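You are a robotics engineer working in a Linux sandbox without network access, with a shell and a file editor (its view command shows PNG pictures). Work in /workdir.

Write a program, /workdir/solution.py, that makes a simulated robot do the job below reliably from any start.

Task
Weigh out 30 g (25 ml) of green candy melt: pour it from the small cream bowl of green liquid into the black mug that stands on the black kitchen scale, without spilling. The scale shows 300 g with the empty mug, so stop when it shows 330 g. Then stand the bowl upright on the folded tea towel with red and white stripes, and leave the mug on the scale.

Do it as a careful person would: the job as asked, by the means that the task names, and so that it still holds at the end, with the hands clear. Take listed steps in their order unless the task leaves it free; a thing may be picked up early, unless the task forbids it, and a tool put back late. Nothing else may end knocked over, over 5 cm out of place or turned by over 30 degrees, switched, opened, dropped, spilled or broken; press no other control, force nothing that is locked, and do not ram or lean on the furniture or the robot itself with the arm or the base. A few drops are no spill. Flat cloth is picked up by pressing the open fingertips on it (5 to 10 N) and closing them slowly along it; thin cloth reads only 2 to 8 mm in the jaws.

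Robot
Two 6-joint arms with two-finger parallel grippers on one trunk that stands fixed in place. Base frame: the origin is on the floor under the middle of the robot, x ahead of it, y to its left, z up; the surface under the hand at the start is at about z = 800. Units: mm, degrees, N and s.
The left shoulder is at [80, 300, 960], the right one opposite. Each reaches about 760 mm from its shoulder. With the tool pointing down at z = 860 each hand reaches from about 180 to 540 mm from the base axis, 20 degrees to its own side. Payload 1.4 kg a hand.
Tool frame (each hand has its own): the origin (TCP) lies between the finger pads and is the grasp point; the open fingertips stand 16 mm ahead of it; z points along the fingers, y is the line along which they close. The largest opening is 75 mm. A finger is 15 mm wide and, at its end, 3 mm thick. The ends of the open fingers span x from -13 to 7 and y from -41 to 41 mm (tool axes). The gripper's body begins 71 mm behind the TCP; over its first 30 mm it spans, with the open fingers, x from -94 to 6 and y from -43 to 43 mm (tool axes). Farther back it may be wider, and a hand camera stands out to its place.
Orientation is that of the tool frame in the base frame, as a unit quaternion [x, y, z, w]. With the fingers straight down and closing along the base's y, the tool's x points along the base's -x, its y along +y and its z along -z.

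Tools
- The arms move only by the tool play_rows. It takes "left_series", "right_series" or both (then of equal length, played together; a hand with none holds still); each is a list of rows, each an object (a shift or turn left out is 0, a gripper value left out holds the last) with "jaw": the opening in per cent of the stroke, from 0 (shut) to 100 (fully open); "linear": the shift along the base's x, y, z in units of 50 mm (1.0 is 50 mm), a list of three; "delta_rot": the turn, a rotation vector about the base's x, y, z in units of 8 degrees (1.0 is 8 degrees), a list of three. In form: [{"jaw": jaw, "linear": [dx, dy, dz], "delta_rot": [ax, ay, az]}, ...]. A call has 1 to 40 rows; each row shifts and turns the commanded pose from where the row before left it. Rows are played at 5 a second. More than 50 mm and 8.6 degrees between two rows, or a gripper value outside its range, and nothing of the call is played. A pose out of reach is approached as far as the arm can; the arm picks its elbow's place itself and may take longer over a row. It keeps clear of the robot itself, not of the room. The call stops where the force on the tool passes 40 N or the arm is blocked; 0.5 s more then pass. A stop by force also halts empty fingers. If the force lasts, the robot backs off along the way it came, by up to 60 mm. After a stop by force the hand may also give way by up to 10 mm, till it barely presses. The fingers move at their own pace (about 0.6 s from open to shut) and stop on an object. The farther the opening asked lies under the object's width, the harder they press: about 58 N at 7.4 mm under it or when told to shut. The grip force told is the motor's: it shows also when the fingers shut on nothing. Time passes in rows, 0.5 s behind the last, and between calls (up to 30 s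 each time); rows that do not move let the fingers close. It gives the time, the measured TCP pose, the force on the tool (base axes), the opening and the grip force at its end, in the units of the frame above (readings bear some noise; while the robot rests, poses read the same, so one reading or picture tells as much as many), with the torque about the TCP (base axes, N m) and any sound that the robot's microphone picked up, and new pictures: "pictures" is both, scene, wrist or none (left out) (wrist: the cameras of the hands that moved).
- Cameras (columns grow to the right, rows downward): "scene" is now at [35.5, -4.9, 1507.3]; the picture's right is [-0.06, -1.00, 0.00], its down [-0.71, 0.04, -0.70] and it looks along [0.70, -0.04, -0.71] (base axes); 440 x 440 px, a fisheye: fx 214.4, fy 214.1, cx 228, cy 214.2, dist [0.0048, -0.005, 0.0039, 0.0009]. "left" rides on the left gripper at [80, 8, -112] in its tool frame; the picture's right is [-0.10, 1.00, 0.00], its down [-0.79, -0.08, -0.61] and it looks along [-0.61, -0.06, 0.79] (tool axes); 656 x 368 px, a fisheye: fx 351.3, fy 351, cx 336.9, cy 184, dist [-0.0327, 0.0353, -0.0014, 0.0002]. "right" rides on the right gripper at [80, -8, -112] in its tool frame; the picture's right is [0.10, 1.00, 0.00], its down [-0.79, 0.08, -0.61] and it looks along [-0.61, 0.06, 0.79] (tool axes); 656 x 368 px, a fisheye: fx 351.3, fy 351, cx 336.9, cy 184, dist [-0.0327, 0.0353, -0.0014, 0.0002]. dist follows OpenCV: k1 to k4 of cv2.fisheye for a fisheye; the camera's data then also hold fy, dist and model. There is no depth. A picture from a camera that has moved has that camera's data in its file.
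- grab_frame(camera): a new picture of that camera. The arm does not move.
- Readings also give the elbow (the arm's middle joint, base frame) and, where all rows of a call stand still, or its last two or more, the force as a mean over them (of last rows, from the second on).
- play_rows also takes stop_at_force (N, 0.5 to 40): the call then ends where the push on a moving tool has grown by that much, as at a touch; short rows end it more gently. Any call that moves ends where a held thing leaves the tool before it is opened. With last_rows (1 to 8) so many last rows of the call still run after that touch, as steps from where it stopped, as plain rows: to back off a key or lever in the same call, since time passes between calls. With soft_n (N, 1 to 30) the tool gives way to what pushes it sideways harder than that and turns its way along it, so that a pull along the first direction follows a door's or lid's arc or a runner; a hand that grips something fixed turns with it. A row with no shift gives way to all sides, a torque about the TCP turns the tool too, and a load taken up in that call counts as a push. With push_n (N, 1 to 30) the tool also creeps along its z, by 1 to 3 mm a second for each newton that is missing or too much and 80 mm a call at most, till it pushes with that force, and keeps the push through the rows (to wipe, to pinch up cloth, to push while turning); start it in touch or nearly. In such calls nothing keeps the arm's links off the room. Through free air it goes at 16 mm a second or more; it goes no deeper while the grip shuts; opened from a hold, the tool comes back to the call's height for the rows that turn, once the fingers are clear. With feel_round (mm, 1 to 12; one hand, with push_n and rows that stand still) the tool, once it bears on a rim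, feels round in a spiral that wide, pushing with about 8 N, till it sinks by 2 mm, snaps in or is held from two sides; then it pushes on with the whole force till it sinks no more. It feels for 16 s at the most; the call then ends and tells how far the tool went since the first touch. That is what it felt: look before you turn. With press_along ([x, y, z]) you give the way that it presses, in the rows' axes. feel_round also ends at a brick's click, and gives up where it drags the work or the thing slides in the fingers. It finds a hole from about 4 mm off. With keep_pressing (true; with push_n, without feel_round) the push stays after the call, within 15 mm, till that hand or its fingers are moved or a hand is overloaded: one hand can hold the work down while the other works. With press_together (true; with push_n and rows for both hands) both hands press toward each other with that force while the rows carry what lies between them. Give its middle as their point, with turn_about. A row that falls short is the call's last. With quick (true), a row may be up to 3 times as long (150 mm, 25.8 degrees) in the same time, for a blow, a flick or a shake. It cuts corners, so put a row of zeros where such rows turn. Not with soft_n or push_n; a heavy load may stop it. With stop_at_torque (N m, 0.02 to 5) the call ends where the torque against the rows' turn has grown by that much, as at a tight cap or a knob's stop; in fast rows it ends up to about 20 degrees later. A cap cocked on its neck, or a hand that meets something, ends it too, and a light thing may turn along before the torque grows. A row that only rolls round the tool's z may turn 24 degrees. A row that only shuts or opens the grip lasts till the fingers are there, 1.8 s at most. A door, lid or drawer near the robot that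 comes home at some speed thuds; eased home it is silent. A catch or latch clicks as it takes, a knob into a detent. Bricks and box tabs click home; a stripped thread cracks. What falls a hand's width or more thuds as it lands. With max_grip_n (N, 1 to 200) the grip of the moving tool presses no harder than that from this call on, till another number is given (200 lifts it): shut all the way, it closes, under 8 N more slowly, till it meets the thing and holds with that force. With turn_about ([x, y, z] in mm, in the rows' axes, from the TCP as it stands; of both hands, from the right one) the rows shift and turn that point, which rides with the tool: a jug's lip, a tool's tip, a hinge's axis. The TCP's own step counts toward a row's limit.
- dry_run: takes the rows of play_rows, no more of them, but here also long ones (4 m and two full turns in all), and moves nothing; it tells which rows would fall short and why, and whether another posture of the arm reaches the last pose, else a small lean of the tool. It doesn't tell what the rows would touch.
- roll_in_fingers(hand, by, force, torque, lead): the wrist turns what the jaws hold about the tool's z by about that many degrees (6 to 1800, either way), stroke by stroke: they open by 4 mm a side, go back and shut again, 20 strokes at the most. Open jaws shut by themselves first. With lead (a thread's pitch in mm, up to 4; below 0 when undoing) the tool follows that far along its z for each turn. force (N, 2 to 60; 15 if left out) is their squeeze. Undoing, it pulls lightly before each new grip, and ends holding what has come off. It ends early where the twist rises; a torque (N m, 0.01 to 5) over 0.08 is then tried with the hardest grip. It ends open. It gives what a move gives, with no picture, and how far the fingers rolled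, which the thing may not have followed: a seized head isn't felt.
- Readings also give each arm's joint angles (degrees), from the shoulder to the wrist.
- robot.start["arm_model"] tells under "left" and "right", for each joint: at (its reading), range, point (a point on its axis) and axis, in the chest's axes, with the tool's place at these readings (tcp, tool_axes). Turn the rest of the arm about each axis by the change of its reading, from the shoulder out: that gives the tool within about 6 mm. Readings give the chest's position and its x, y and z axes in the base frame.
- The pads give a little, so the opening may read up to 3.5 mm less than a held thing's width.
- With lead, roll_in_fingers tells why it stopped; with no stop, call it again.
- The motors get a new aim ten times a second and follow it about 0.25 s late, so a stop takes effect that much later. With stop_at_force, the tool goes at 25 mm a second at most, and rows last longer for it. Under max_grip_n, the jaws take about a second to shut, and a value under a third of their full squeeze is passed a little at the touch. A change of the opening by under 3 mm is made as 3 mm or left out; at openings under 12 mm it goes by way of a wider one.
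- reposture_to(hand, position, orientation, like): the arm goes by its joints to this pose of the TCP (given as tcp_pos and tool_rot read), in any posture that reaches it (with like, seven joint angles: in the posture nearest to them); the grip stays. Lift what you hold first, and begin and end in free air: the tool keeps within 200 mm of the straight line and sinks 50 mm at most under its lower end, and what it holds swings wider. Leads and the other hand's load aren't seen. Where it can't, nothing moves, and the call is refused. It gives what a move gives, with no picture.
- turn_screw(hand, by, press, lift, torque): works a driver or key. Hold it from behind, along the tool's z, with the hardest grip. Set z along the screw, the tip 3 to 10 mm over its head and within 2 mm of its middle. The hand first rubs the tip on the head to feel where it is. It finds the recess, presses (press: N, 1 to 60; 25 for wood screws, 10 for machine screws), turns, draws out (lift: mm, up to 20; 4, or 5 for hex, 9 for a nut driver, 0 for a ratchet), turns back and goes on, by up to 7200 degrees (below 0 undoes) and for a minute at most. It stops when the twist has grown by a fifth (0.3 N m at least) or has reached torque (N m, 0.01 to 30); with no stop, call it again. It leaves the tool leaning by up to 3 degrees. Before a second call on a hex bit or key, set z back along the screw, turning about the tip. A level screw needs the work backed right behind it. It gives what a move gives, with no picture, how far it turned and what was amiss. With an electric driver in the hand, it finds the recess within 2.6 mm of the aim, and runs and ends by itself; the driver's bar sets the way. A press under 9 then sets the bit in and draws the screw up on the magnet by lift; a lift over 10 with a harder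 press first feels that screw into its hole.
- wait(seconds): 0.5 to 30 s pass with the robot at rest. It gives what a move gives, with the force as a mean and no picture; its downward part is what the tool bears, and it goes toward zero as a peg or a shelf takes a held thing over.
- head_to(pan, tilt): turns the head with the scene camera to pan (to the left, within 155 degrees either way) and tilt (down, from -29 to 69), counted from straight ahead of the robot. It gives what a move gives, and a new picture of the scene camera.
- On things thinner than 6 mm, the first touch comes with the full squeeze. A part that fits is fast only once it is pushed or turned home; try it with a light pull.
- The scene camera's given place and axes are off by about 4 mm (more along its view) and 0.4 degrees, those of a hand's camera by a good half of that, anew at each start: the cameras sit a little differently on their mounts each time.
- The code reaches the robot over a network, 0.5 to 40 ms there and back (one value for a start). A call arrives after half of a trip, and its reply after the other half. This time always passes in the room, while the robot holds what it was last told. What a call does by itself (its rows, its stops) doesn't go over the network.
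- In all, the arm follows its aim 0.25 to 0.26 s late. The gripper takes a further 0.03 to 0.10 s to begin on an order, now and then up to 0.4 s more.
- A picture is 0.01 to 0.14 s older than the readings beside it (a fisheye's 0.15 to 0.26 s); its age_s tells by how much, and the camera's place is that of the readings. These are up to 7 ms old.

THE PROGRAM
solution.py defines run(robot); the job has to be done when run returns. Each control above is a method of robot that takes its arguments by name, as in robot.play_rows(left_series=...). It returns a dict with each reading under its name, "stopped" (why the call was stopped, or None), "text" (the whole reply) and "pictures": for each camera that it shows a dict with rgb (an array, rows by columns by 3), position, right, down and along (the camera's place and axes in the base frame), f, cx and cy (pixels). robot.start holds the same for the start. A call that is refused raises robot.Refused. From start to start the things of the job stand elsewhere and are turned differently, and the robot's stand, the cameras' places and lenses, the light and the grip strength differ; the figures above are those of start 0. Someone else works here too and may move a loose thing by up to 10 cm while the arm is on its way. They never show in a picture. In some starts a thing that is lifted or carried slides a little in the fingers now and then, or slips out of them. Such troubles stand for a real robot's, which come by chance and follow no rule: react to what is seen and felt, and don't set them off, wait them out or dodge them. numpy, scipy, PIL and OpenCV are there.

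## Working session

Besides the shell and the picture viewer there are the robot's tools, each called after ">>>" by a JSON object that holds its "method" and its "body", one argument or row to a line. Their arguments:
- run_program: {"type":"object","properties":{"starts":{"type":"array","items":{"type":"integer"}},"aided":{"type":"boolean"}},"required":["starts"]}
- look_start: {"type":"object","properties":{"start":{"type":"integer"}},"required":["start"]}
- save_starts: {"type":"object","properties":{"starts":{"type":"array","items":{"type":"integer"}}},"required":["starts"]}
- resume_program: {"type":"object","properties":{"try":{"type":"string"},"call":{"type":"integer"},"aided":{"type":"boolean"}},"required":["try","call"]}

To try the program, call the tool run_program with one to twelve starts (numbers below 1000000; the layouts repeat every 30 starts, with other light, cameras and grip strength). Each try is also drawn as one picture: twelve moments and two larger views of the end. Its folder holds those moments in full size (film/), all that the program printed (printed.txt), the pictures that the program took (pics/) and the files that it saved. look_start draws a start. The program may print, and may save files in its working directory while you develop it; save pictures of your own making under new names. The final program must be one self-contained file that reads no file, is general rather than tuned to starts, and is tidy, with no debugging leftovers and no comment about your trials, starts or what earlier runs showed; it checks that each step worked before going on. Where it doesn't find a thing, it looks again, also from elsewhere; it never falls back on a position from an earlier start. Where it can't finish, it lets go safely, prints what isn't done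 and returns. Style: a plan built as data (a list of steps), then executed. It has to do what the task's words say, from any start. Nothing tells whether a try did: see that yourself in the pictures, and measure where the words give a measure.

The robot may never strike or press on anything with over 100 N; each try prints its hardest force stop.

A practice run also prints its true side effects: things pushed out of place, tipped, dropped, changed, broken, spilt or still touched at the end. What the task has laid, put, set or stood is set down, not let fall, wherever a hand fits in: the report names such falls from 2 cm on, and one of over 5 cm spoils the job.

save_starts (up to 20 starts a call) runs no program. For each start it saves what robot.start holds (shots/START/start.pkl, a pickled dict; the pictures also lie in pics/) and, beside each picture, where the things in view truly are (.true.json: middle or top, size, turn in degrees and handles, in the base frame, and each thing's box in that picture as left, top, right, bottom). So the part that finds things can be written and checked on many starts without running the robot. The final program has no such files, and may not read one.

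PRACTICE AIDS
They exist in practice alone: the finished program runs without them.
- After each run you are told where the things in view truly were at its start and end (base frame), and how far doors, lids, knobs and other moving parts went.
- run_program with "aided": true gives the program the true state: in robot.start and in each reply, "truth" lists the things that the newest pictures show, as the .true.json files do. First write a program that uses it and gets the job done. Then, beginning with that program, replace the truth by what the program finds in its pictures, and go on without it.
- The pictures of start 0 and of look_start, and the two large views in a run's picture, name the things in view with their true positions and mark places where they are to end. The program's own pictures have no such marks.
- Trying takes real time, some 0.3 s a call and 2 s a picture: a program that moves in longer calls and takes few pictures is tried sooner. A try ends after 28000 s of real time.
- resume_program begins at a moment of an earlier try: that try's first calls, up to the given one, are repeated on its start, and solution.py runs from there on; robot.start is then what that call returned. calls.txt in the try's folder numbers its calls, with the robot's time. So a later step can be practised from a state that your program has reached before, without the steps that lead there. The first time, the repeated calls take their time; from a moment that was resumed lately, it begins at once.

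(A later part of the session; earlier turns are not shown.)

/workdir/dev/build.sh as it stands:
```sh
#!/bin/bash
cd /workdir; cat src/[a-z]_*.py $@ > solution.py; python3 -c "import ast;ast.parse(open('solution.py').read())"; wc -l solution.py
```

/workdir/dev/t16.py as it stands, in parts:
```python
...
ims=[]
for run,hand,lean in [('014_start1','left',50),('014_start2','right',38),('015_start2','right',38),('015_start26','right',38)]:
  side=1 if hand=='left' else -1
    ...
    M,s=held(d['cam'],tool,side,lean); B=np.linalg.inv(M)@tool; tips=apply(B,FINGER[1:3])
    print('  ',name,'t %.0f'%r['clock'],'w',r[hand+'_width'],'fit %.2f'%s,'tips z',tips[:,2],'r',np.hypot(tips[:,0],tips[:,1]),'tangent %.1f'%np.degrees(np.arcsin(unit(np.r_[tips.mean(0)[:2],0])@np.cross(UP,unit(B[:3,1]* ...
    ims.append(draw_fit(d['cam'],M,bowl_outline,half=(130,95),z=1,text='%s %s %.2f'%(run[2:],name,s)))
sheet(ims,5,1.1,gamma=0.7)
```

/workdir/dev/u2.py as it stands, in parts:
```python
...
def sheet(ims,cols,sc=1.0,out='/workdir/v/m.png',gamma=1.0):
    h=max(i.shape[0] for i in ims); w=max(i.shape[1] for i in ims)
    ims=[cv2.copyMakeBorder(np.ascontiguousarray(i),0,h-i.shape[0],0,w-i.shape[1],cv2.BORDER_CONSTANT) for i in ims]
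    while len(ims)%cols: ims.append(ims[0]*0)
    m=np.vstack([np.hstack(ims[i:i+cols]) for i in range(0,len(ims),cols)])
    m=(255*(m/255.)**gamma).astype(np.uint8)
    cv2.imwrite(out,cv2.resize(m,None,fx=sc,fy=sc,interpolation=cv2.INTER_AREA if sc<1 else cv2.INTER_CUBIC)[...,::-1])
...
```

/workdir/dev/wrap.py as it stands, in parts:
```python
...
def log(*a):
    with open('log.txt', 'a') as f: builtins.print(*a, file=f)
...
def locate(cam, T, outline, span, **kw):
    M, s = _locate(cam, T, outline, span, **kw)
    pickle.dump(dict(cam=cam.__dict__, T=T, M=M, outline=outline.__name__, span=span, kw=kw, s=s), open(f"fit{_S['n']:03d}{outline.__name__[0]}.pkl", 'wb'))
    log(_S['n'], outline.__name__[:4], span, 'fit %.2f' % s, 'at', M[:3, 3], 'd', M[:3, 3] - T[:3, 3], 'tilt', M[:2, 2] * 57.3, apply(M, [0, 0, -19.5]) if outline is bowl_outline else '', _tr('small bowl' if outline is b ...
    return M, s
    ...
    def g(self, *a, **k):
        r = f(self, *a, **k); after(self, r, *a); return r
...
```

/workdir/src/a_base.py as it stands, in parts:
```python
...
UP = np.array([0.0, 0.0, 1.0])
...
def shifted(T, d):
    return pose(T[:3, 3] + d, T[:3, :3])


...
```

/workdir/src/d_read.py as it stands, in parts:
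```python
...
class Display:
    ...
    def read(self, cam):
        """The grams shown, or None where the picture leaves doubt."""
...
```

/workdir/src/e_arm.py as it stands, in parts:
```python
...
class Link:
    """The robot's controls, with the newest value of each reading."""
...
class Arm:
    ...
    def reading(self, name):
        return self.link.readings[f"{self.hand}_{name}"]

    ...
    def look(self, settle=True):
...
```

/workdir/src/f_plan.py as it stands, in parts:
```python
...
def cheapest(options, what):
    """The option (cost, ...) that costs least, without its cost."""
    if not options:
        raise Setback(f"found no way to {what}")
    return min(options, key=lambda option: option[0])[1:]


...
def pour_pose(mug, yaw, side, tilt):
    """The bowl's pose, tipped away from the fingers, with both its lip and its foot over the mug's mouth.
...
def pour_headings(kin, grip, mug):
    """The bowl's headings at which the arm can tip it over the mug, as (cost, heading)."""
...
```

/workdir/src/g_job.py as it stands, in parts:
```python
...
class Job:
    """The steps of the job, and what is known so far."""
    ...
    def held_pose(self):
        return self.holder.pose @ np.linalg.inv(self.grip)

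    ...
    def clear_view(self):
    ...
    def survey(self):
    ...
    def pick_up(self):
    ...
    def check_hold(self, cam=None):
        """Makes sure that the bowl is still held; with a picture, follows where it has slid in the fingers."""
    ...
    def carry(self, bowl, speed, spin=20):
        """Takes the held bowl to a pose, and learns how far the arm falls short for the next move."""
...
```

View /workdir/v/m.png

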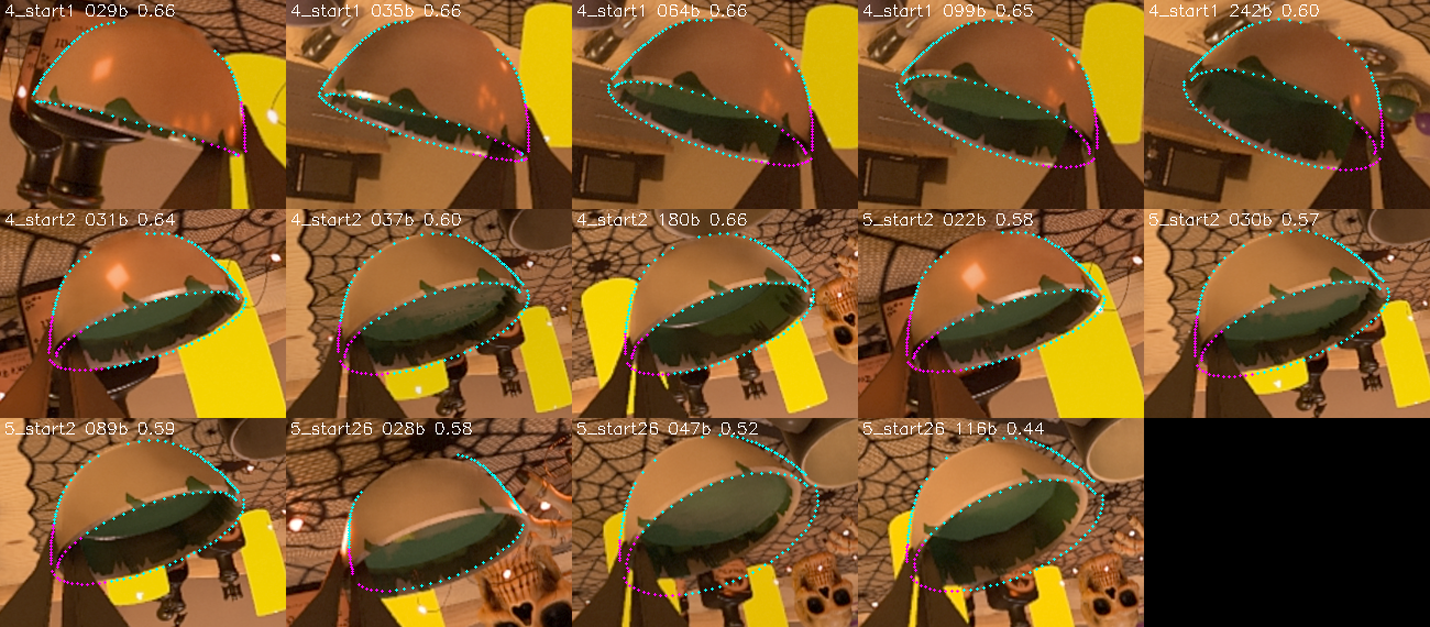

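```bash
cd /workdir; cat > dev/x2.py <<'E'

import os
GOOD_BOWL_FIT = 0.3
def run(robot):
    n = int(os.getcwd().split('start')[-1]) if 'start' in os.getcwd() else 0
    force = [58, 14, 26, 58][n // 30 % 4]; log('force', force, os.getcwd())
    old = Link.call
    def call(self, control, **kw):
        if control == 'play_rows' and any('jaw' in r and r['jaw'] < 40 for k in kw if k.endswith('series') for r in kw[k]): kw['max_grip_n'] = force
        return old(self, control, **kw)
    Link.call = call
    job = Job(robot); job.clear_view(); job.survey()
    Job.check_hold = lambda self, cam=None: cam is not None and locate(cam, self.held_pose(), bowl_outline, 12, tilt=1.0)
    job.pick_up(); arm = job.holder
    log('grip force', arm.reading('grasp_force'))
    yaw = cheapest(pour_headings(arm.kin, job.grip, job.mug), 'x')[0]
    for k in range(5):
        P = lambda t, h: shifted(pour_pose(job.mug, yaw, arm.kin.side, t), h * UP)
        job.carry(P(0, 50), 80); job.carry(P(12, 30), 30, 8); job.link.call('wait', seconds=5); job.carry(P(-3, 35), 60, 25)
        job.check_hold(arm.look())
        job.carry(shifted(P(0, 50), [80, 60 * arm.kin.side, 0]) if arm.hand == 'left' else shifted(P(0, 50), [120, 0, 0]), 80)
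E
dev/build.sh dev/wrap.py dev/x2.py
```

```text
1331 solution.py
```

>>> {"method": "run_program", "body": {
  "starts": [31,61,91,32,62,42,72,102],
  "aided": true
}}

```text
start 31: the program ran to its end; ended at 129 s after 58 calls; force stops 0; side effects: melt bowl is still touched; picture: runs/016_start31/film.png
truly, at the start (base frame, mm): small bowl middle [710.0, 47.0, 820.0], turned 106.0 degrees; mug middle [403.0, -168.0, 865.0], turned -90.0 degrees; folded tea towel middle [381.0, 138.0, 808.0], turned -150.0 degrees; right eye of the bomb middle [424.0, 393.0, 866.0], turned -136.0 degrees; left eye of the bomb middle [422.0, 411.0, 866.0], turned -99.0 degrees; chocolate bomb with eyes middle [426.0, 403.0, 833.0], turned -110.0 degrees; paper case of the bomb with eyes middle [425.0, 400.0, 814.0], turned -90.0 degrees; food brush middle [315.0, 400.0, 803.0], turned -90.0 degrees; kitchen scale tare button middle [299.0, -205.0, 819.0], slid to -0.0 (shut 0.0, open 2.0); kitchen scale middle [385.0, -150.0, 809.0], turned -90.0 degrees; round piping nozzle middle [522.0, -394.0, 814.0], turned -4.0 degrees; round-tip piping bag middle [519.0, -488.0, 820.0]; grass piping nozzle middle [601.0, -394.0, 814.0], turned -177.0 degrees; skeleton hand ornament middle [648.0, 218.0, 821.0], turned -90.0 degrees; grass-tip piping bag middle [602.0, -488.0, 821.0]; short flameless candle middle [698.0, -188.0, 875.0], turned -50.0 degrees
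truly, at the end (base frame, mm): small bowl middle [505.0, -69.0, 999.0], turned 49.0 degrees; mug middle [403.0, -168.0, 865.0], turned -90.0 degrees; folded tea towel middle [381.0, 138.0, 808.0], turned -150.0 degrees; kitchen scale tare button middle [299.0, -205.0, 819.0], slid to -0.0 (shut 0.0, open 2.0); short flameless candle middle [698.0, -188.0, 875.0], turned -50.0 degrees; kitchen scale middle [385.0, -150.0, 809.0], turned -90.0 degrees; round piping nozzle middle [522.0, -394.0, 814.0], turned -4.0 degrees; round-tip piping bag middle [519.0, -488.0, 820.0]; bat stopper middle [809.0, 3.0, 934.0], turned -95.0 degrees; skull stopper middle [806.0, -122.0, 945.0], turned -108.0 degrees; string lights middle [761.0, 78.0, 810.0]; potion bottle middle [809.0, 3.0, 858.0], turned -95.0 degrees; potion bottle middle [806.0, -122.0, 864.0], turned -108.0 degrees; grass piping nozzle middle [601.0, -394.0, 814.0], turned -177.0 degrees; skeleton hand ornament middle [648.0, 218.0, 821.0], turned -90.0 degrees; lace cloth middle [786.0, 80.0, 800.0], its own corners [[488.0, 480.0, 800.0], [488.0, -320.0, 800.0], [1085.0, -320.0, 800.0], [1085.0, 480.0, 800.0]], 100% lying open
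truly, parts that move: kitchen scale tare button slides from 0 (shut) to 2 (open) mm: -0 at the start, -0 to -0 on the way, -0 at the end; remote off button slides from 0 (shut) to 2 (open) mm: -0 at the start, -0 to -0 on the way, -0 at the end

start 61: the program crashed; ended at 54 s after 38 calls; force stops 0; side effects: spilled 9 ml or g; something was spilt; picture: runs/016_start61/film.png
truly, at the start (base frame, mm): small bowl middle [710.0, 47.0, 820.0], turned 106.0 degrees; mug middle [403.0, -168.0, 865.0], turned -90.0 degrees; folded tea towel middle [381.0, 138.0, 808.0], turned -150.0 degrees; right eye of the bomb middle [424.0, 393.0, 866.0], turned -136.0 degrees; left eye of the bomb middle [422.0, 411.0, 866.0], turned -99.0 degrees; chocolate bomb with eyes middle [426.0, 403.0, 833.0], turned -110.0 degrees; paper case of the bomb with eyes middle [425.0, 400.0, 814.0], turned -90.0 degrees; food brush middle [315.0, 400.0, 803.0], turned -90.0 degrees; kitchen scale tare button middle [299.0, -205.0, 819.0], slid to -0.0 (shut 0.0, open 2.0); kitchen scale middle [385.0, -150.0, 809.0], turned -90.0 degrees; round-tip piping bag middle [519.0, -488.0, 820.0]; grass piping nozzle middle [601.0, -394.0, 814.0], turned -177.0 degrees; skeleton hand ornament middle [648.0, 218.0, 821.0], turned -90.0 degrees; grass-tip piping bag middle [602.0, -488.0, 821.0]; short flameless candle middle [698.0, -188.0, 875.0], turned -50.0 degrees; remote off button middle [566.0, 570.0, 815.0], slid to -0.0 (shut 0.0, open 2.0)
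truly, at the end (base frame, mm): small bowl middle [715.0, 94.0, 820.0], turned 118.0 degrees; mug middle [403.0, -168.0, 865.0], turned -90.0 degrees; folded tea towel middle [381.0, 138.0, 808.0], turned -150.0 degrees; bat stopper middle [809.0, 3.0, 934.0], turned -95.0 degrees; string lights middle [761.0, 78.0, 810.0]; lace cloth middle [787.0, 80.0, 800.0], its own corners [[488.0, 480.0, 800.0], [488.0, -320.0, 800.0], [1085.0, -320.0, 800.0], [1085.0, 480.0, 800.0]], 100% lying open; potion bottle middle [809.0, 3.0, 858.0], turned -95.0 degrees; tall flameless candle middle [859.0, 115.0, 895.0], turned -90.0 degrees; skeleton hand ornament middle [648.0, 218.0, 821.0], turned -90.0 degrees; resin skull middle [834.0, 262.0, 875.0], turned -50.0 degrees; skull stopper middle [806.0, -122.0, 945.0], turned -108.0 degrees; potion bottle middle [806.0, -122.0, 864.0], turned -108.0 degrees; raven stopper middle [907.0, -65.0, 954.0], turned -98.0 degrees; potion bottle middle [907.0, -66.0, 869.0], turned -98.0 degrees; kitchen scale tare button middle [299.0, -205.0, 819.0], slid to -0.0 (shut 0.0, open 2.0); short flameless candle middle [698.0, -188.0, 875.0], turned -50.0 degrees
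truly, parts that move: kitchen scale tare button slides from 0 (shut) to 2 (open) mm: -0 at the start, -0 to -0 on the way, -0 at the end; remote off button slides from 0 (shut) to 2 (open) mm: -0 at the start, -0 to -0 on the way, -0 at the end; remote on button slides from 0 (shut) to 2 (open) mm: -0 at the start, -0 to -0 on the way, -0 at the end
Traceback (most recent call last):
  File "solution.py", line 1324, in run
    job.pick_up(); arm = job.holder
    ~~~~~~~~~~~^^
  File "solution.py", line 1018, in pick_up
    self.lift_off()
    ~~~~~~~~~~~~~^^
  File "solution.py", line 1044, in lift_off
    self.raise_bowl()
    ~~~~~~~~~~~~~~~^^
  File "solution.py", line 1073, in raise_bowl
    self.carry(level([spot[0], spot[1], CARRY_HEIGHT], heading(np.zeros(2), now[:2, 0])), 60)
    ~~~~~~~~~~^^^^^^^^^^^^^^^^^^^^^^^^^^^^^^^^^^^^^^^^^^^^^^^^^^^^^^^^^^^^^^^^^^^^^^^^^^^^^^^
  File "solution.py", line 1287, in g
    r = f(self, *a, **k); after(self, r, *a); return r
  File "solution.py", line 1062, in carry
    self.holder.line(shifted(goal, self.sag), speed, spin)
    ~~~~~~~~~~~~~~~~^^^^^^^^^^^^^^^^^^^^^^^^^^^^^^^^^^^^^^
  File "solution.py", line 1287, in g
    r = f(self, *a, **k); after(self, r, *a); return r
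  File "solution.py", line 669, in line
    self.play([blend(self.aim, goal, s) for s in self.eased(max(distance / speed, angle / spin))], jaws)
    ~~~~~~~~~^^^^^^^^^^^^^^^^^^^^^^^^^^^^^^^^^^^^^^^^^^^^^^^^^^^^^^^^^^^^^^^^^^^^^^^^^^^^^^^^^^^^^^^^^^^
  File "solution.py", line 657, in play
    raise Setback(f"the {self.hand} arm was stopped: {stopped}")
<run_path>.Setback: the left arm was stopped: stopped in row 6 (left hand): the held thing left the tool; the commanded pose is now the measured one

start 91: the program ran to its end; ended at 134 s after 64 calls; force stops 0; side effects: melt bowl is still touched; picture: runs/016_start91/film.png
truly, at the start (base frame, mm): small bowl middle [710.0, 47.0, 820.0], turned 106.0 degrees; mug middle [403.0, -168.0, 865.0], turned -90.0 degrees; folded tea towel middle [381.0, 138.0, 808.0], turned -150.0 degrees; right eye of the bomb middle [424.0, 393.0, 866.0], turned -136.0 degrees; left eye of the bomb middle [422.0, 411.0, 866.0], turned -99.0 degrees; chocolate bomb with eyes middle [426.0, 403.0, 833.0], turned -110.0 degrees; paper case of the bomb with eyes middle [425.0, 400.0, 814.0], turned -90.0 degrees; food brush middle [315.0, 400.0, 803.0], turned -90.0 degrees; kitchen scale tare button middle [299.0, -205.0, 819.0], slid to -0.0 (shut 0.0, open 2.0); kitchen scale middle [385.0, -150.0, 809.0], turned -90.0 degrees; round piping nozzle middle [522.0, -394.0, 814.0], turned -4.0 degrees; round-tip piping bag middle [519.0, -488.0, 820.0]; grass piping nozzle middle [601.0, -394.0, 814.0], turned -177.0 degrees; skeleton hand ornament middle [648.0, 218.0, 821.0], turned -90.0 degrees; grass-tip piping bag middle [602.0, -488.0, 821.0]; short flameless candle middle [698.0, -188.0, 875.0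], turned -50.0 degrees
truly, at the end (base frame, mm): small bowl middle [491.0, -59.0, 999.0], turned 41.0 degrees; mug middle [403.0, -168.0, 865.0], turned -90.0 degrees; folded tea towel middle [381.0, 138.0, 808.0], turned -150.0 degrees; kitchen scale tare button middle [299.0, -205.0, 819.0], slid to -0.0 (shut 0.0, open 2.0); kitchen scale middle [385.0, -150.0, 809.0], turned -90.0 degrees; short flameless candle middle [698.0, -188.0, 875.0], turned -50.0 degrees; round piping nozzle middle [522.0, -394.0, 814.0], turned -4.0 degrees; round-tip piping bag middle [519.0, -488.0, 820.0]; bat stopper middle [809.0, 3.0, 934.0], turned -95.0 degrees; skull stopper middle [806.0, -122.0, 945.0], turned -108.0 degrees; string lights middle [761.0, 78.0, 810.0]; potion bottle middle [809.0, 3.0, 858.0], turned -95.0 degrees; potion bottle middle [806.0, -122.0, 864.0], turned -108.0 degrees; grass piping nozzle middle [601.0, -394.0, 814.0], turned -177.0 degrees; skeleton hand ornament middle [648.0, 218.0, 821.0], turned -90.0 degrees; grass-tip piping bag middle [602.0, -488.0, 821.0]
truly, parts that move: kitchen scale tare button slides from 0 (shut) to 2 (open) mm: -0 at the start, -0 to -0 on the way, -0 at the end; remote off button slides from 0 (shut) to 2 (open) mm: -0 at the start, -0 to -0 on the way, -0 at the end

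start 32: the program ran to its end; ended at 136 s after 59 calls; force stops 0; side effects: melt bowl is still touched; picture: runs/016_start32/film.png
truly, at the start (base frame, mm): small bowl middle [650.0, -77.0, 820.0], turned 27.0 degrees; mug middle [353.0, -268.0, 865.0], turned -90.0 degrees; folded tea towel middle [300.0, 51.0, 808.0], turned 122.0 degrees; right eye of the bomb middle [374.0, 293.0, 866.0], turned -136.0 degrees; left eye of the bomb middle [372.0, 311.0, 866.0], turned -99.0 degrees; chocolate bomb with eyes middle [376.0, 303.0, 833.0], turned -110.0 degrees; paper case of the bomb with eyes middle [375.0, 300.0, 814.0], turned -90.0 degrees; short flameless candle middle [648.0, -288.0, 875.0], turned -50.0 degrees; food brush middle [265.0, 300.0, 803.0], turned -90.0 degrees; kitchen scale middle [335.0, -250.0, 809.0], turned -90.0 degrees; round piping nozzle middle [472.0, -494.0, 814.0], turned -4.0 degrees; remote off button middle [516.0, 470.0, 815.0], slid to -0.0 (shut 0.0, open 2.0); grass piping nozzle middle [551.0, -494.0, 814.0], turned -177.0 degrees; candle remote middle [530.0, 470.0, 807.0], turned -90.0 degrees; remote on button middle [551.0, 470.0, 815.0], slid to -0.0 (shut 0.0, open 2.0); candy eye middle [631.0, -498.0, 806.0], turned 40.0 degrees
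truly, at the end (base frame, mm): small bowl middle [460.0, -286.0, 999.0], turned 43.0 degrees; mug middle [353.0, -268.0, 865.0], turned -90.0 degrees; folded tea towel middle [300.0, 51.0, 808.0], turned 122.0 degrees; left eye of the bomb middle [372.0, 311.0, 866.0], turned -99.0 degrees; right eye of the bomb middle [374.0, 293.0, 866.0], turned -136.0 degrees; chocolate bomb with eyes middle [376.0, 303.0, 833.0], turned -110.0 degrees; paper case of the bomb with eyes middle [375.0, 300.0, 814.0], turned -90.0 degrees; food brush middle [265.0, 300.0, 803.0], turned -90.0 degrees; short flameless candle middle [648.0, -288.0, 875.0], turned -50.0 degrees; kitchen scale middle [335.0, -250.0, 809.0], turned -90.0 degrees; round piping nozzle middle [472.0, -494.0, 814.0], turned -4.0 degrees; grass piping nozzle middle [551.0, -494.0, 814.0], turned -177.0 degrees; remote off button middle [516.0, 470.0, 815.0], slid to -0.0 (shut 0.0, open 2.0); candle remote middle [530.0, 470.0, 807.0], turned -90.0 degrees; remote on button middle [551.0, 470.0, 815.0], slid to -0.0 (shut 0.0, open 2.0); candy eye middle [631.0, -498.0, 806.0], turned 40.0 degrees
truly, parts that move: remote off button slides from 0 (shut) to 2 (open) mm: -0 at the start, -0 to -0 on the way, -0 at the end; remote on button slides from 0 (shut) to 2 (open) mm: -0 at the start, -0 to -0 on the way, -0 at the end; kitchen scale tare button slides from 0 (shut) to 2 (open) mm: -0 at the start, -0 to -0 on the way, -0 at the end

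start 62: the program crashed; ended at 32 s after 15 calls; force stops 0; side effects: melt bowl is still touched; lace cloth is still touched; picture: runs/016_start62/film.png
truly, at the start (base frame, mm): small bowl middle [650.0, -77.0, 820.0], turned 27.0 degrees; mug middle [353.0, -268.0, 865.0], turned -90.0 degrees; folded tea towel middle [300.0, 51.0, 808.0], turned 122.0 degrees; right eye of the bomb middle [374.0, 293.0, 866.0], turned -136.0 degrees; left eye of the bomb middle [372.0, 311.0, 866.0], turned -99.0 degrees; chocolate bomb with eyes middle [376.0, 303.0, 833.0], turned -110.0 degrees; paper case of the bomb with eyes middle [375.0, 300.0, 814.0], turned -90.0 degrees; short flameless candle middle [648.0, -288.0, 875.0], turned -50.0 degrees; food brush middle [265.0, 300.0, 803.0], turned -90.0 degrees; kitchen scale middle [335.0, -250.0, 809.0], turned -90.0 degrees; round piping nozzle middle [472.0, -494.0, 814.0], turned -4.0 degrees; remote off button middle [516.0, 470.0, 815.0], slid to -0.0 (shut 0.0, open 2.0); grass piping nozzle middle [551.0, -494.0, 814.0], turned -177.0 degrees; candle remote middle [530.0, 470.0, 807.0], turned -90.0 degrees; remote on button middle [551.0, 470.0, 815.0], slid to -0.0 (shut 0.0, open 2.0); candy eye middle [631.0, -498.0, 806.0], turned 40.0 degrees
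truly, at the end (base frame, mm): small bowl middle [654.0, -79.0, 820.0], turned 29.0 degrees; mug middle [353.0, -268.0, 865.0], turned -90.0 degrees; folded tea towel middle [300.0, 51.0, 808.0], turned 122.0 degrees; potion bottle middle [759.0, -97.0, 858.0], turned -95.0 degrees; string lights middle [711.0, -22.0, 810.0]; lace cloth middle [737.0, -20.0, 800.0], its own corners [[438.0, 380.0, 800.0], [438.0, -418.0, 800.0], [1035.0, -420.0, 800.0], [1035.0, 380.0, 800.0]], 100% lying open; bat stopper middle [759.0, -97.0, 934.0], turned -95.0 degrees; potion bottle middle [756.0, -222.0, 864.0], turned -108.0 degrees; left eye of the bomb middle [372.0, 311.0, 866.0], turned -99.0 degrees; right eye of the bomb middle [374.0, 293.0, 866.0], turned -136.0 degrees; short flameless candle middle [648.0, -288.0, 875.0], turned -50.0 degrees; skull stopper middle [756.0, -222.0, 945.0], turned -108.0 degrees; tall flameless candle middle [809.0, 15.0, 895.0], turned -90.0 degrees; potion bottle middle [857.0, -166.0, 869.0], turned -98.0 degrees; chocolate bomb with eyes middle [376.0, 303.0, 833.0], turned -110.0 degrees; paper case of the bomb with eyes middle [375.0, 300.0, 814.0], turned -90.0 degrees
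truly, parts that move: remote off button slides from 0 (shut) to 2 (open) mm: -0 at the start, -0 to -0 on the way, -0 at the end; remote on button slides from 0 (shut) to 2 (open) mm: -0 at the start, -0 to -0 on the way, -0 at the end
Traceback (most recent call last):
  File "solution.py", line 1324, in run
    job.pick_up(); arm = job.holder
    ~~~~~~~~~~~^^
  File "solution.py", line 1011, in pick_up
    bowl = self.straddle_rim(arm, bowl, yaw, pinch(arm.kin.side, bent_elbow_lean(arm, bowl, lean, 3)))
  File "solution.py", line 1024, in straddle_rim
    bowl = self.sight_bowl(arm, level(bowl[:3, 3], yaw), 10)
  File "solution.py", line 999, in sight_bowl
    raise Setback("the bowl does not stand where it was seen")
<run_path>.Setback: the bowl does not stand where it was seen

start 42: the program ran to its end; ended at 132 s after 61 calls; force stops 0; side effects: melt bowl is still touched; picture: runs/016_start42/film.png
truly, at the start (base frame, mm): small bowl middle [755.0, 48.0, 820.0], turned 176.0 degrees; mug middle [453.0, -118.0, 865.0], turned -90.0 degrees; folded tea towel middle [393.0, 124.0, 808.0], turned 14.0 degrees; right eye of the bomb middle [474.0, 443.0, 866.0], turned -136.0 degrees; kitchen scale tare button middle [349.0, -155.0, 819.0], slid to -0.0 (shut 0.0, open 2.0); food brush middle [365.0, 450.0, 803.0], turned -90.0 degrees; left eye of the bomb middle [472.0, 461.0, 866.0], turned -99.0 degrees; chocolate bomb with eyes middle [476.0, 453.0, 833.0], turned -110.0 degrees; paper case of the bomb with eyes middle [475.0, 450.0, 814.0], turned -90.0 degrees; round piping nozzle middle [572.0, -344.0, 814.0], turned -4.0 degrees; kitchen scale middle [435.0, -100.0, 809.0], turned -90.0 degrees; round-tip piping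 bag middle [569.0, -438.0, 820.0]; grass piping nozzle middle [651.0, -344.0, 814.0], turned -177.0 degrees; grass-tip piping bag middle [652.0, -438.0, 821.0]; skeleton hand ornament middle [698.0, 268.0, 821.0], turned -90.0 degrees; eye dish middle [755.0, -360.0, 807.0], turned -90.0 degrees
truly, at the end (base frame, mm): small bowl middle [549.0, -7.0, 1001.0], turned 130.0 degrees; mug middle [453.0, -118.0, 865.0], turned -90.0 degrees; folded tea towel middle [393.0, 124.0, 808.0], turned 14.0 degrees; kitchen scale middle [435.0, -100.0, 809.0], turned -90.0 degrees; short flameless candle middle [748.0, -138.0, 875.0], turned -50.0 degrees; kitchen scale tare button middle [349.0, -155.0, 819.0], slid to -0.0 (shut 0.0, open 2.0); bat stopper middle [859.0, 53.0, 934.0], turned -95.0 degrees; skull stopper middle [856.0, -72.0, 945.0], turned -108.0 degrees; round-tip piping bag middle [569.0, -438.0, 820.0]; round piping nozzle middle [572.0, -344.0, 814.0], turned -4.0 degrees; string lights middle [811.0, 128.0, 810.0]; potion bottle middle [859.0, 53.0, 858.0], turned -95.0 degrees; potion bottle middle [856.0, -72.0, 864.0], turned -108.0 degrees; skeleton hand ornament middle [698.0, 268.0, 821.0], turned -90.0 degrees; lace cloth middle [836.0, 130.0, 800.0], its own corners [[538.0, 530.0, 800.0], [538.0, -270.0, 800.0], [1135.0, -270.0, 800.0], [1135.0, 530.0, 800.0]], 100% lying open; tall flameless candle middle [909.0, 165.0, 895.0], turned -90.0 degrees
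truly, parts that move: kitchen scale tare button slides from 0 (shut) to 2 (open) mm: -0 at the start, -0 to -0 on the way, -0 at the end; remote off button slides from 0 (shut) to 2 (open) mm: -0 at the start, -0 to -0 on the way, -0 at the end

start 72: the program crashed; ended at 12 s after 5 calls; force stops 0; side effects: none; picture: runs/016_start72/film.png
truly, at the start (base frame, mm): small bowl middle [755.0, 48.0, 820.0], turned 176.0 degrees; mug middle [453.0, -118.0, 865.0], turned -90.0 degrees; folded tea towel middle [393.0, 124.0, 808.0], turned 14.0 degrees; right eye of the bomb middle [474.0, 443.0, 866.0], turned -136.0 degrees; kitchen scale tare button middle [349.0, -155.0, 819.0], slid to -0.0 (shut 0.0, open 2.0); food brush middle [365.0, 450.0, 803.0], turned -90.0 degrees; left eye of the bomb middle [472.0, 461.0, 866.0], turned -99.0 degrees; chocolate bomb with eyes middle [476.0, 453.0, 833.0], turned -110.0 degrees; paper case of the bomb with eyes middle [475.0, 450.0, 814.0], turned -90.0 degrees; round piping nozzle middle [572.0, -344.0, 814.0], turned -4.0 degrees; kitchen scale middle [435.0, -100.0, 809.0], turned -90.0 degrees; round-tip piping bag middle [569.0, -438.0, 820.0]; grass piping nozzle middle [651.0, -344.0, 814.0], turned -177.0 degrees; grass-tip piping bag middle [652.0, -438.0, 821.0]; skeleton hand ornament middle [698.0, 268.0, 821.0], turned -90.0 degrees; eye dish middle [755.0, -360.0, 807.0], turned -90.0 degrees
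truly, at the end (base frame, mm): small bowl middle [755.0, 48.0, 820.0], turned 176.0 degrees; mug middle [453.0, -118.0, 865.0], turned -90.0 degrees; folded tea towel middle [393.0, 124.0, 808.0], turned 14.0 degrees; food brush middle [365.0, 450.0, 803.0], turned -90.0 degrees; right eye of the bomb middle [474.0, 443.0, 866.0], turned -136.0 degrees; left eye of the bomb middle [472.0, 461.0, 866.0], turned -99.0 degrees; chocolate bomb with eyes middle [476.0, 453.0, 833.0], turned -110.0 degrees; paper case of the bomb with eyes middle [475.0, 450.0, 814.0], turned -90.0 degrees; kitchen scale tare button middle [349.0, -155.0, 819.0], slid to -0.0 (shut 0.0, open 2.0); round-tip piping bag middle [569.0, -438.0, 820.0]; round piping nozzle middle [572.0, -344.0, 814.0], turned -4.0 degrees; kitchen scale middle [435.0, -100.0, 809.0], turned -90.0 degrees; grass-tip piping bag middle [652.0, -438.0, 821.0]; grass piping nozzle middle [651.0, -344.0, 814.0], turned -177.0 degrees; remote off button middle [616.0, 620.0, 815.0], slid to -0.0 (shut 0.0, open 2.0); candle remote middle [630.0, 620.0, 807.0], turned -90.0 degrees
truly, parts that move: kitchen scale tare button slides from 0 (shut) to 2 (open) mm: -0 at the start, -0 to -0 on the way, -0 at the end; remote off button slides from 0 (shut) to 2 (open) mm: -0 at the start, -0 to -0 on the way, -0 at the end
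Traceback (most recent call last):
  File "solution.py", line 1324, in run
    job.pick_up(); arm = job.holder
    ~~~~~~~~~~~^^
  File "solution.py", line 1003, in pick_up
    arm, lean, yaw = plan_grasp(self.arms, self.bowl, self.mug, self.posts())
                     ~~~~~~~~~~^^^^^^^^^^^^^^^^^^^^^^^^^^^^^^^^^^^^^^^^^^^^^^
  File "solution.py", line 1310, in plan_grasp
    r = _pg(*a); log('grasp', r[0].hand, r[1], round(r[2])); return r
  File "solution.py", line 821, in plan_grasp
    return cheapest(options, "reach the bowl")
  File "solution.py", line 775, in cheapest
    raise Setback(f"found no way to {what}")
<run_path>.Setback: found no way to reach the bowl

start 102: the program crashed; ended at 41 s after 23 calls; force stops 0; side effects: none; picture: runs/016_start102/film.png
truly, at the start (base frame, mm): small bowl middle [755.0, 48.0, 820.0], turned 176.0 degrees; mug middle [453.0, -118.0, 865.0], turned -90.0 degrees; folded tea towel middle [393.0, 124.0, 808.0], turned 14.0 degrees; right eye of the bomb middle [474.0, 443.0, 866.0], turned -136.0 degrees; kitchen scale tare button middle [349.0, -155.0, 819.0], slid to -0.0 (shut 0.0, open 2.0); food brush middle [365.0, 450.0, 803.0], turned -90.0 degrees; left eye of the bomb middle [472.0, 461.0, 866.0], turned -99.0 degrees; chocolate bomb with eyes middle [476.0, 453.0, 833.0], turned -110.0 degrees; paper case of the bomb with eyes middle [475.0, 450.0, 814.0], turned -90.0 degrees; round piping nozzle middle [572.0, -344.0, 814.0], turned -4.0 degrees; kitchen scale middle [435.0, -100.0, 809.0], turned -90.0 degrees; round-tip piping bag middle [569.0, -438.0, 820.0]; grass piping nozzle middle [651.0, -344.0, 814.0], turned -177.0 degrees; grass-tip piping bag middle [652.0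, -438.0, 821.0]; skeleton hand ornament middle [698.0, 268.0, 821.0], turned -90.0 degrees; eye dish middle [755.0, -360.0, 807.0], turned -90.0 degrees
truly, at the end (base frame, mm): small bowl middle [759.0, 28.0, 820.0], turned 177.0 degrees; mug middle [453.0, -118.0, 865.0], turned -90.0 degrees; folded tea towel middle [393.0, 124.0, 808.0], turned 14.0 degrees; string lights middle [811.0, 128.0, 810.0]; lace cloth middle [836.0, 130.0, 800.0], its own corners [[538.0, 530.0, 800.0], [538.0, -270.0, 800.0], [1135.0, -270.0, 800.0], [1135.0, 530.0, 800.0]], 100% lying open; potion bottle middle [859.0, 53.0, 858.0], turned -95.0 degrees; bat stopper middle [859.0, 53.0, 934.0], turned -95.0 degrees; tall flameless candle middle [909.0, 165.0, 895.0], turned -90.0 degrees; potion bottle middle [856.0, -72.0, 864.0], turned -108.0 degrees; skeleton hand ornament middle [698.0, 268.0, 821.0], turned -90.0 degrees; skull stopper middle [856.0, -72.0, 945.0], turned -108.0 degrees; short flameless candle middle [748.0, -138.0, 875.0], turned -50.0 degrees; potion bottle middle [957.0, -16.0, 869.0], turned -98.0 degrees; raven stopper middle [957.0, -15.0, 954.0], turned -98.0 degrees; resin skull middle [884.0, 312.0, 875.0], turned -50.0 degrees; kitchen scale tare button middle [349.0, -155.0, 819.0], slid to -0.0 (shut 0.0, open 2.0)
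truly, parts that move: kitchen scale tare button slides from 0 (shut) to 2 (open) mm: -0 at the start, -0 to -0 on the way, -0 at the end; remote off button slides from 0 (shut) to 2 (open) mm: -0 at the start, -0 to -0 on the way, -0 at the end
Traceback (most recent call last):
  File "solution.py", line 1324, in run
    job.pick_up(); arm = job.holder
    ~~~~~~~~~~~^^
  File "solution.py", line 1016, in pick_up
    raise Setback("the fingers did not shut on the bowl's wall")
<run_path>.Setback: the fingers did not shut on the bowl's wall
```

```bash
cd /workdir; for s in 31 61 91 32 62 42 72 102; do echo == $s $(head -1 runs/016_start$s/log.txt) $(stat -c %y runs/016_start$s/log.txt | cut -c12-19); done; for s in 61 62 72 102; do echo == $s; tail -n +4 runs/016_start$s/log.txt | cut -c1-175; done
```

```text
== 31 force 14 /workdir/runs/016_start31 19:46:54
== 61 force 26 /workdir/runs/016_start61 19:43:34
== 91 force 58 /workdir/runs/016_start91 19:46:52
== 32 force 14 /workdir/runs/016_start32 19:47:24
== 62 force 26 /workdir/runs/016_start62 19:42:01
== 42 force 14 /workdir/runs/016_start42 19:48:17
== 72 force 26 /workdir/runs/016_start72 19:40:15
== 102 force 58 /workdir/runs/016_start102 19:41:59
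== 61
5 survey bowl [712.  42. 839.] mug [ 406. -154.  913.] towel [375.8 129.4 817. ] scale [ 390. -154.  818.] [[875.0, 112.0, 989.0, 38.0], [712.0, -195.0, 947.0, 38.0]]
grasp left 50 8
6 swing left p [603.6 122.  998.4] lag [ 3.4 -3.6 -2.2] q4 61 w 75.0 F [-5.6, 2.1, 0.1]
9 bowl 32 fit 0.66 at [706.1  48.2 833.7] d [-5.9  6.2 -5.3] tilt [ 2.1 -1. ] [705.4  48.5 814.2] [([710.0, 47.0, 820.0], 106.0, 0)]
10 nudge left p [689.  91. 864.] lag [ 0.4 -0.7 -7. ] q4 49 w 33.4 F [-14.1, 5.4, -0.6]
12 bowl 14 fit 0.65 at [709.1  48.7 835.6] d [2.9 0.5 1.9] tilt [ 1.7 -1.4] [708.5  49.1 816.1] [([710.0, 47.0, 820.0], 106.0, 0)]
13 nudge left p [701.6  87.2 839.6] lag [ 0.   0.7 -8. ] q4 39 w 33.4 F [-4.3, 0.8, 1.3]
15 bowl 10 fit 0.66 at [709.9  47.2 835.6] d [ 0.9 -1.4 -0. ] tilt [ 1.5 -1.7] [709.4  47.8 816.1] [([710.0, 47.0, 820.0], 106.0, 0)]
16 trim left p [697.2  85.2 835.4] lag [-1.3 -1.  -7.7] q4 39 w 33.4 F [1.4, -0.1, 1.0]
18 bowl 10 fit 0.64 at [710.2  47.  835.7] d [ 0.3 -0.3  0.1] tilt [ 1.2 -1.8] [709.8  47.6 816.2] [([710.0, 47.0, 820.0], 106.0, 0)]
19 nudge left p [701.4  85.8 831.1] lag [ 0.3 -1.4 -6. ] q4 40 w 33.4 F [-9.6, 4.0, 0.6]
21 bowl 10 fit 0.67 at [710.9  45.5 835.1] d [ 0.6 -1.5 -0.6] tilt [ 1.7 -1.2] [710.3  45.9 815.6] [([710.0, 47.0, 820.0], 106.0, 0)]
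22 nudge left p [703.1  84.7 832. ] lag [ 0.5 -0.7 -3.8] q4 38 w 33.4 F [-5.8, 2.2, 0.4]
24 bowl 10 fit 0.66 at [711.6  47.4 835.3] d [0.7 1.9 0.2] tilt [ 0.3 -2. ] [711.5  48.1 815.8] [([710.0, 47.0, 820.0], 106.0, 0)]
25 trim left p [708.6  84.7 837.9] lag [ 1.4  1.1 -4.6] q4 37 w 33.4 F [1.0, 0.4, -0.1]
27 bowl 10 fit 0.64 at [711.7  48.7 835.4] d [0.1 1.3 0.2] tilt [ 0.5 -2.5] [711.5  49.5 816. ] [([710.0, 47.0, 820.0], 106.0, 0)]
28 nudge left p [704.3  87.2 832.2] lag [ 2.7 -1.4 12.4] q4 41 w 33.4 F [7.4, -3.4, -1.8]
30 bowl 10 fit 0.70 at [711.1  45.7 835.5] d [-0.6 -2.9  0.1] tilt [ 2. -2.] [710.4  46.4 816. ] [([710.0, 47.0, 820.0], 106.0, 0)]
31 trim left p [707.9  84.5 836.8] lag [ 4.1 -2.8 13.1] q4 41 w 33.4 F [3.9, -1.1, -1.5]
33 bowl 10 fit 0.63 at [710.9  46.  835.8] d [-0.2  0.3  0.3] tilt [ 1.8 -1.2] [710.2  46.4 816.3] [([710.0, 47.0, 820.0], 106.0, 0)]
34 set_jaws left p [709.7  83.5 840.2] lag [ 2.3 -1.8  9.7] q4 40 w 4.2 F [3.4, -0.7, 1.3]
37 bowl 12 fit 0.61 at [718.4  46.5 869.2] d [ 4.2  1.4 -3.7] tilt [ 0.4 -1. ] [718.3  46.9 849.7] [([717.0, 46.0, 851.0], 115.0, 2)]
38 STOPPED stopped in row 6 (left hand): the held thing left the tool; the commanded pose is now the measured one clock: 54.1
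left_tcp_pos: [709.6, 84.1, 926.2]
left_tool_rot: [-0.114, 0.865, -0.104, 0.477]
left_force: [-0.3, -0.7, 0.1]
left_torque: [0.0, 0.02, -0.02]
left_width: 0.0
left_grasp_force: 43.8
left_joint angles: [19.8, 60.5, 0.0, 43.7, 18.3, 102.6, 27.8]
left_elbow: [295.2, 215.9, 1090.0]
right_tcp
== 62
5 survey bowl [660. -68. 839.] mug [ 362. -244.  913.] towel [302.8  55.2 817. ] scale [ 344. -246.  818.] [[830.0, 27.0, 988.0, 38.0], [668.0, -284.0, 949.0, 38.0]]
grasp right 38 -9
6 swing right p [ 565.9 -139.5 1001.5] lag [ 1.5  1.2 -4.3] q4 70 w 75.0 F [-3.2, -1.8, -1.0]
9 bowl 32 fit 0.54 at [675.8 -70.2 814.8] d [ 15.8  -2.2 -24.2] tilt [5.8 4.3] [673.8 -71.7 795.4] [([650.0, -77.0, 820.0], 27.0, 0)]
10 nudge right p [ 654.1 -112.7  844.7] lag [-0.3  0.6 -6.6] q4 51 w 33.2 F [-8.0, -4.0, -0.4]
12 bowl 14 fit 0.32 at [670.2 -74.2 820.2] d [-5.5 -3.9  5.5] tilt [2.  0.4] [669.5 -74.3 800.7] [([650.0, -77.0, 820.0], 27.0, 0)]
13 nudge right p [ 663.2 -109.6  824. ] lag [ 1.7 -3.   5.4] q4 59 w 33.2 F [8.5, 3.3, 0.6]
15 bowl 10 fit 0.65 at [654.8 -80.4 838.3] d [-15.5  -6.3  18.1] tilt [1.2 0.5] [654.4 -80.6 818.8] [([654.0, -79.0, 820.0], 29.0, 0)]
== 72
5 survey bowl [760.  50. 839.] mug [458. -96. 913.] towel [388.8 124.8 817. ] scale [442. -96. 818.] [[925.0, 170.0, 990.0, 38.0], [763.0, -136.0, 949.0, 38.0]]
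== 102
5 survey bowl [758.  56. 839.] mug [456. -94. 913.] towel [382.8 127.8 817. ] scale [438. -94. 818.] [[925.0, 178.0, 990.0, 38.0], [761.0, -132.0, 950.0, 38.0]]
grasp left 62 11
6 swing left p [624.1 140.2 998.9] lag [ 1.1 -2.  -4.2] q4 50 w 75.0 F [-12.9, 5.6, -4.1]
9 bowl 32 fit 0.66 at [750.5  44.6 841. ] d [ -7.5 -11.4   2. ] tilt [0.9 0.2] [750.2  44.5 821.5] [([755.0, 48.0, 820.0], 176.0, 0)]
10 nudge left p [735.   86.2 868.7] lag [-0.8 -2.3 -7.3] q4 42 w 34.2 F [-10.3, 5.0, 1.0]
12 bowl 14 fit 0.75 at [755.3  46.8 839.6] d [ 4.8  2.3 -1.4] tilt [1.6 0.6] [754.7  46.6 820.1] [([755.0, 48.0, 820.0], 176.0, 0)]
13 nudge left p [749.6  84.3 841. ] lag [-0.5  1.9 -9. ] q4 21 w 34.2 F [-5.6, 1.2, 1.8]
15 bowl 10 fit 0.76 at [756.7  50.6 840. ] d [1.4 3.8 0.4] tilt [1.5 0.2] [756.1  50.6 820.5] [([755.0, 48.0, 820.0], 176.0, 0)]
16 trim left p [746.2  89.1 830.1] lag [ 0.7  1.4 -1.2] q4 21 w 34.2 F [-7.8, 3.1, 1.7]
18 bowl 10 fit 0.79 at [756.5  50.1 840.3] d [-0.1 -0.5  0.3] tilt [1.1 0.7] [756.2  49.9 820.8] [([755.0, 48.0, 820.0], 176.0, 0)]
19 nudge left p [751.9  87.1 838.2] lag [1.4 0.8 4.5] q4 18 w 34.2 F [1.7, -1.0, -1.1]
21 bowl 10 fit 0.78 at [757.1  50.6 840.8] d [0.5 0.4 0.5] tilt [2.2 0.2] [756.3  50.5 821.4] [([755.0, 48.0, 820.0], 176.0, 0)]
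22 set_jaws left p [754.5  88.4 848.8] lag [-1.2 -0.5 -6.1] q4 17 w 0.0 F [0.2, -0.6, -0.8]
23 set_jaws left p [754.3  87.9 849.3] lag [-1.  -0.  -6.6] q4 17 w 33.9 F [1.0, -1.3, 0.3]
```

```bash
cd /workdir; python3 - <<'E'
s=open('dev/t16.py').read()
s=s.replace("for run,hand,lean in [('014_start1','left',50),('014_start2','right',38),('015_start2','right',38),('015_start26','right',38)]:","for run in sys.argv[1:]:\n  g=[l.split() for l in open(f'runs/{run}/log.txt') if l.startswith('grasp ')][0]; hand,lean=g[1],int(g[2])")
s=s.replace("'w',r[hand+'_width']","'w',r[hand+'_width'],'F',r[hand+'_grasp_force']").replace(",'%.1fs'%(time.time()-t0)","").replace("sheet(ims,5,1.1","sheet(ims,6,0.9")
open('dev/t16.py','w').write(s)
E
python3 dev/t16.py 016_start31 016_start91 016_start32 016_start42 016_start61
```

```text
016_start31 before: tips z [ -5.6 -14.9] r [39.2 35.2] tangent -8.1 slope 16.3 lean 48.6
   022b t 40 w 4.9 F 13.4 fit 0.66 tips z [ -6.7 -15.4] r [37.3 32.2] tangent -13.0 slope 19.4 lean 45.7 tilt 5.2 [5]
   029b t 62 w 4.9 F 12.8 fit 0.62 tips z [ -6.9 -15.6] r [37.  31.7] tangent -13.5 slope 20.0 lean 45.9 tilt 1.9 [3]
   036b t 78 w 4.9 F 13.7 fit 0.67 tips z [ -6.7 -15.4] r [37.1 31.9] tangent -13.2 slope 19.7 lean 45.8 tilt 1.4 [2]
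   043b t 94 w 4.9 F 13.3 fit 0.66 tips z [ -6.7 -15.4] r [37.1 31.8] tangent -13.3 slope 19.9 lean 45.9 tilt 1.5 [2]
   050b t 110 w 4.9 F 13.5 fit 0.67 tips z [ -6.6 -15.4] r [37.1 31.8] tangent -13.3 slope 19.8 lean 45.9 tilt 1.6 [2]
   057b t 127 w 4.9 F 13.8 fit 0.67 tips z [ -6.5 -15.2] r [37.  31.8] tangent -13.2 slope 19.7 lean 45.7 tilt 1.3 [2]
016_start91 before: tips z [ -4.9 -14.4] r [38.8 34.6] tangent -10.9 slope 15.3 lean 49.5
   028b t 45 w 4.8 F 57.3 fit 0.67 tips z [ -3.6 -13.4] r [37.6 33.1] tangent -6.2 slope 20.3 lean 53.7 tilt 6.9 [4]
   035b t 66 w 4.8 F 56.7 fit 0.64 tips z [ -6.2 -15.5] r [36.5 31.6] tangent -8.8 slope 21.3 lean 50.3 tilt 4.9 [3]
   042b t 82 w 4.8 F 56.7 fit 0.66 tips z [ -7.2 -16.3] r [37.2 31.5] tangent -16.1 slope 20.0 lean 48.9 tilt 3.8 [3]
   049b t 98 w 4.8 F 57.5 fit 0.66 tips z [ -4.9 -14.4] r [37.  32.5] tangent -3.7 slope 22.4 lean 52.3 tilt 7.8 [3]
   056b t 115 w 4.8 F 57.2 fit 0.67 tips z [ -4.5 -14.1] r [37.2 32.9] tangent -2.6 slope 22.2 lean 52.9 tilt 7.9 [3]
   063b t 131 w 4.8 F 57.2 fit 0.70 tips z [ -4.8 -14.3] r [37.  32.6] tangent -3.2 slope 22.4 lean 52.5 tilt 8.0 [3]
016_start32 before: tips z [ -7.1 -14.4] r [37.8 34.9] tangent -4.7 slope 15.5 lean 36.6
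   023b t 43 w 4.6 F 17.2 fit 0.61 tips z [ -7.3 -14.2] r [37.3 32.6] tangent -13.1 slope 18.8 lean 34.7 tilt 5.1 [4]
   030b t 65 w 4.6 F 17.6 fit 0.52 tips z [ -8.2 -15.2] r [37.6 31.8] tangent -19.4 slope 18.8 lean 35.5 tilt 1.4 [1]
   037b t 82 w 4.6 F 17.1 fit 0.54 tips z [ -0.9 -11.2] r [37.2 32.7] tangent -12.9 slope 15.4 lean 55.2 tilt 19.2 [1]
   044b t 99 w 4.6 F 17.6 fit 0.53 tips z [  0.  -10.5] r [37.2 32.9] tangent -11.5 slope 15.4 lean 56.5 tilt 20.3 [1]
   051b t 116 w 4.6 F 17.7 fit 0.54 tips z [ -7.5 -14.4] r [36.8 31.7] tangent -15.1 slope 19.1 lean 35.0 tilt 1.6 [1]
   058b t 133 w 4.6 F 17.4 fit 0.52 tips z [ -7.4 -14.3] r [36.9 31.8] tangent -15.3 slope 18.8 lean 35.0 tilt 1.4 [1]
016_start42 before: tips z [ -3.2 -14.3] r [40.7 35.5] tangent -19.2 slope 16.6 lean 62.2
   025b t 42 w 8.4 F 23.4 fit 0.46 tips z [ -5.5 -16.8] r [40.1 34.1] tangent -19.7 slope 21.3 lean 67.0 tilt 5.7 [2]
   032b t 64 w 8.0 F 23.9 fit 0.61 tips z [-10.9 -21.3] r [37.4 30.7] tangent -28.1 slope 19.3 lean 57.9 tilt 1.6 [1]
   039b t 80 w 8.0 F 22.5 fit 0.64 tips z [-10.7 -21.2] r [37.4 30.7] tangent -27.7 slope 19.2 lean 58.0 tilt 0.9 [1]
   046b t 96 w 8.0 F 22.8 fit 0.60 tips z [-10.3 -20.8] r [37.4 30.9] tangent -27.4 slope 18.7 lean 58.0 tilt 1.2 [1]
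   053b t 113 w 8.0 F 22.4 fit 0.59 tips z [-11.4 -21.8] r [37.5 30.6] tangent -28.9 slope 19.5 lean 57.2 tilt 2.0 [1]
   060b t 129 w 8.0 F 22.6 fit 0.59 tips z [-12.  -22.2] r [37.5 30.5] tangent -30.0 slope 19.6 lean 56.5 tilt 2.5 [1]
016_start61 before: tips z [ -3.4 -13.4] r [41.5 36. ] tangent -19.9 slope 15.7 lean 52.7
   037b t 52 w 4.1 F 28.0 fit 0.70 tips z [ 1.6 -8.9] r [39.4 35. ] tangent -7.2 slope 18.2 lean 57.7 tilt 4.9 [2]
```

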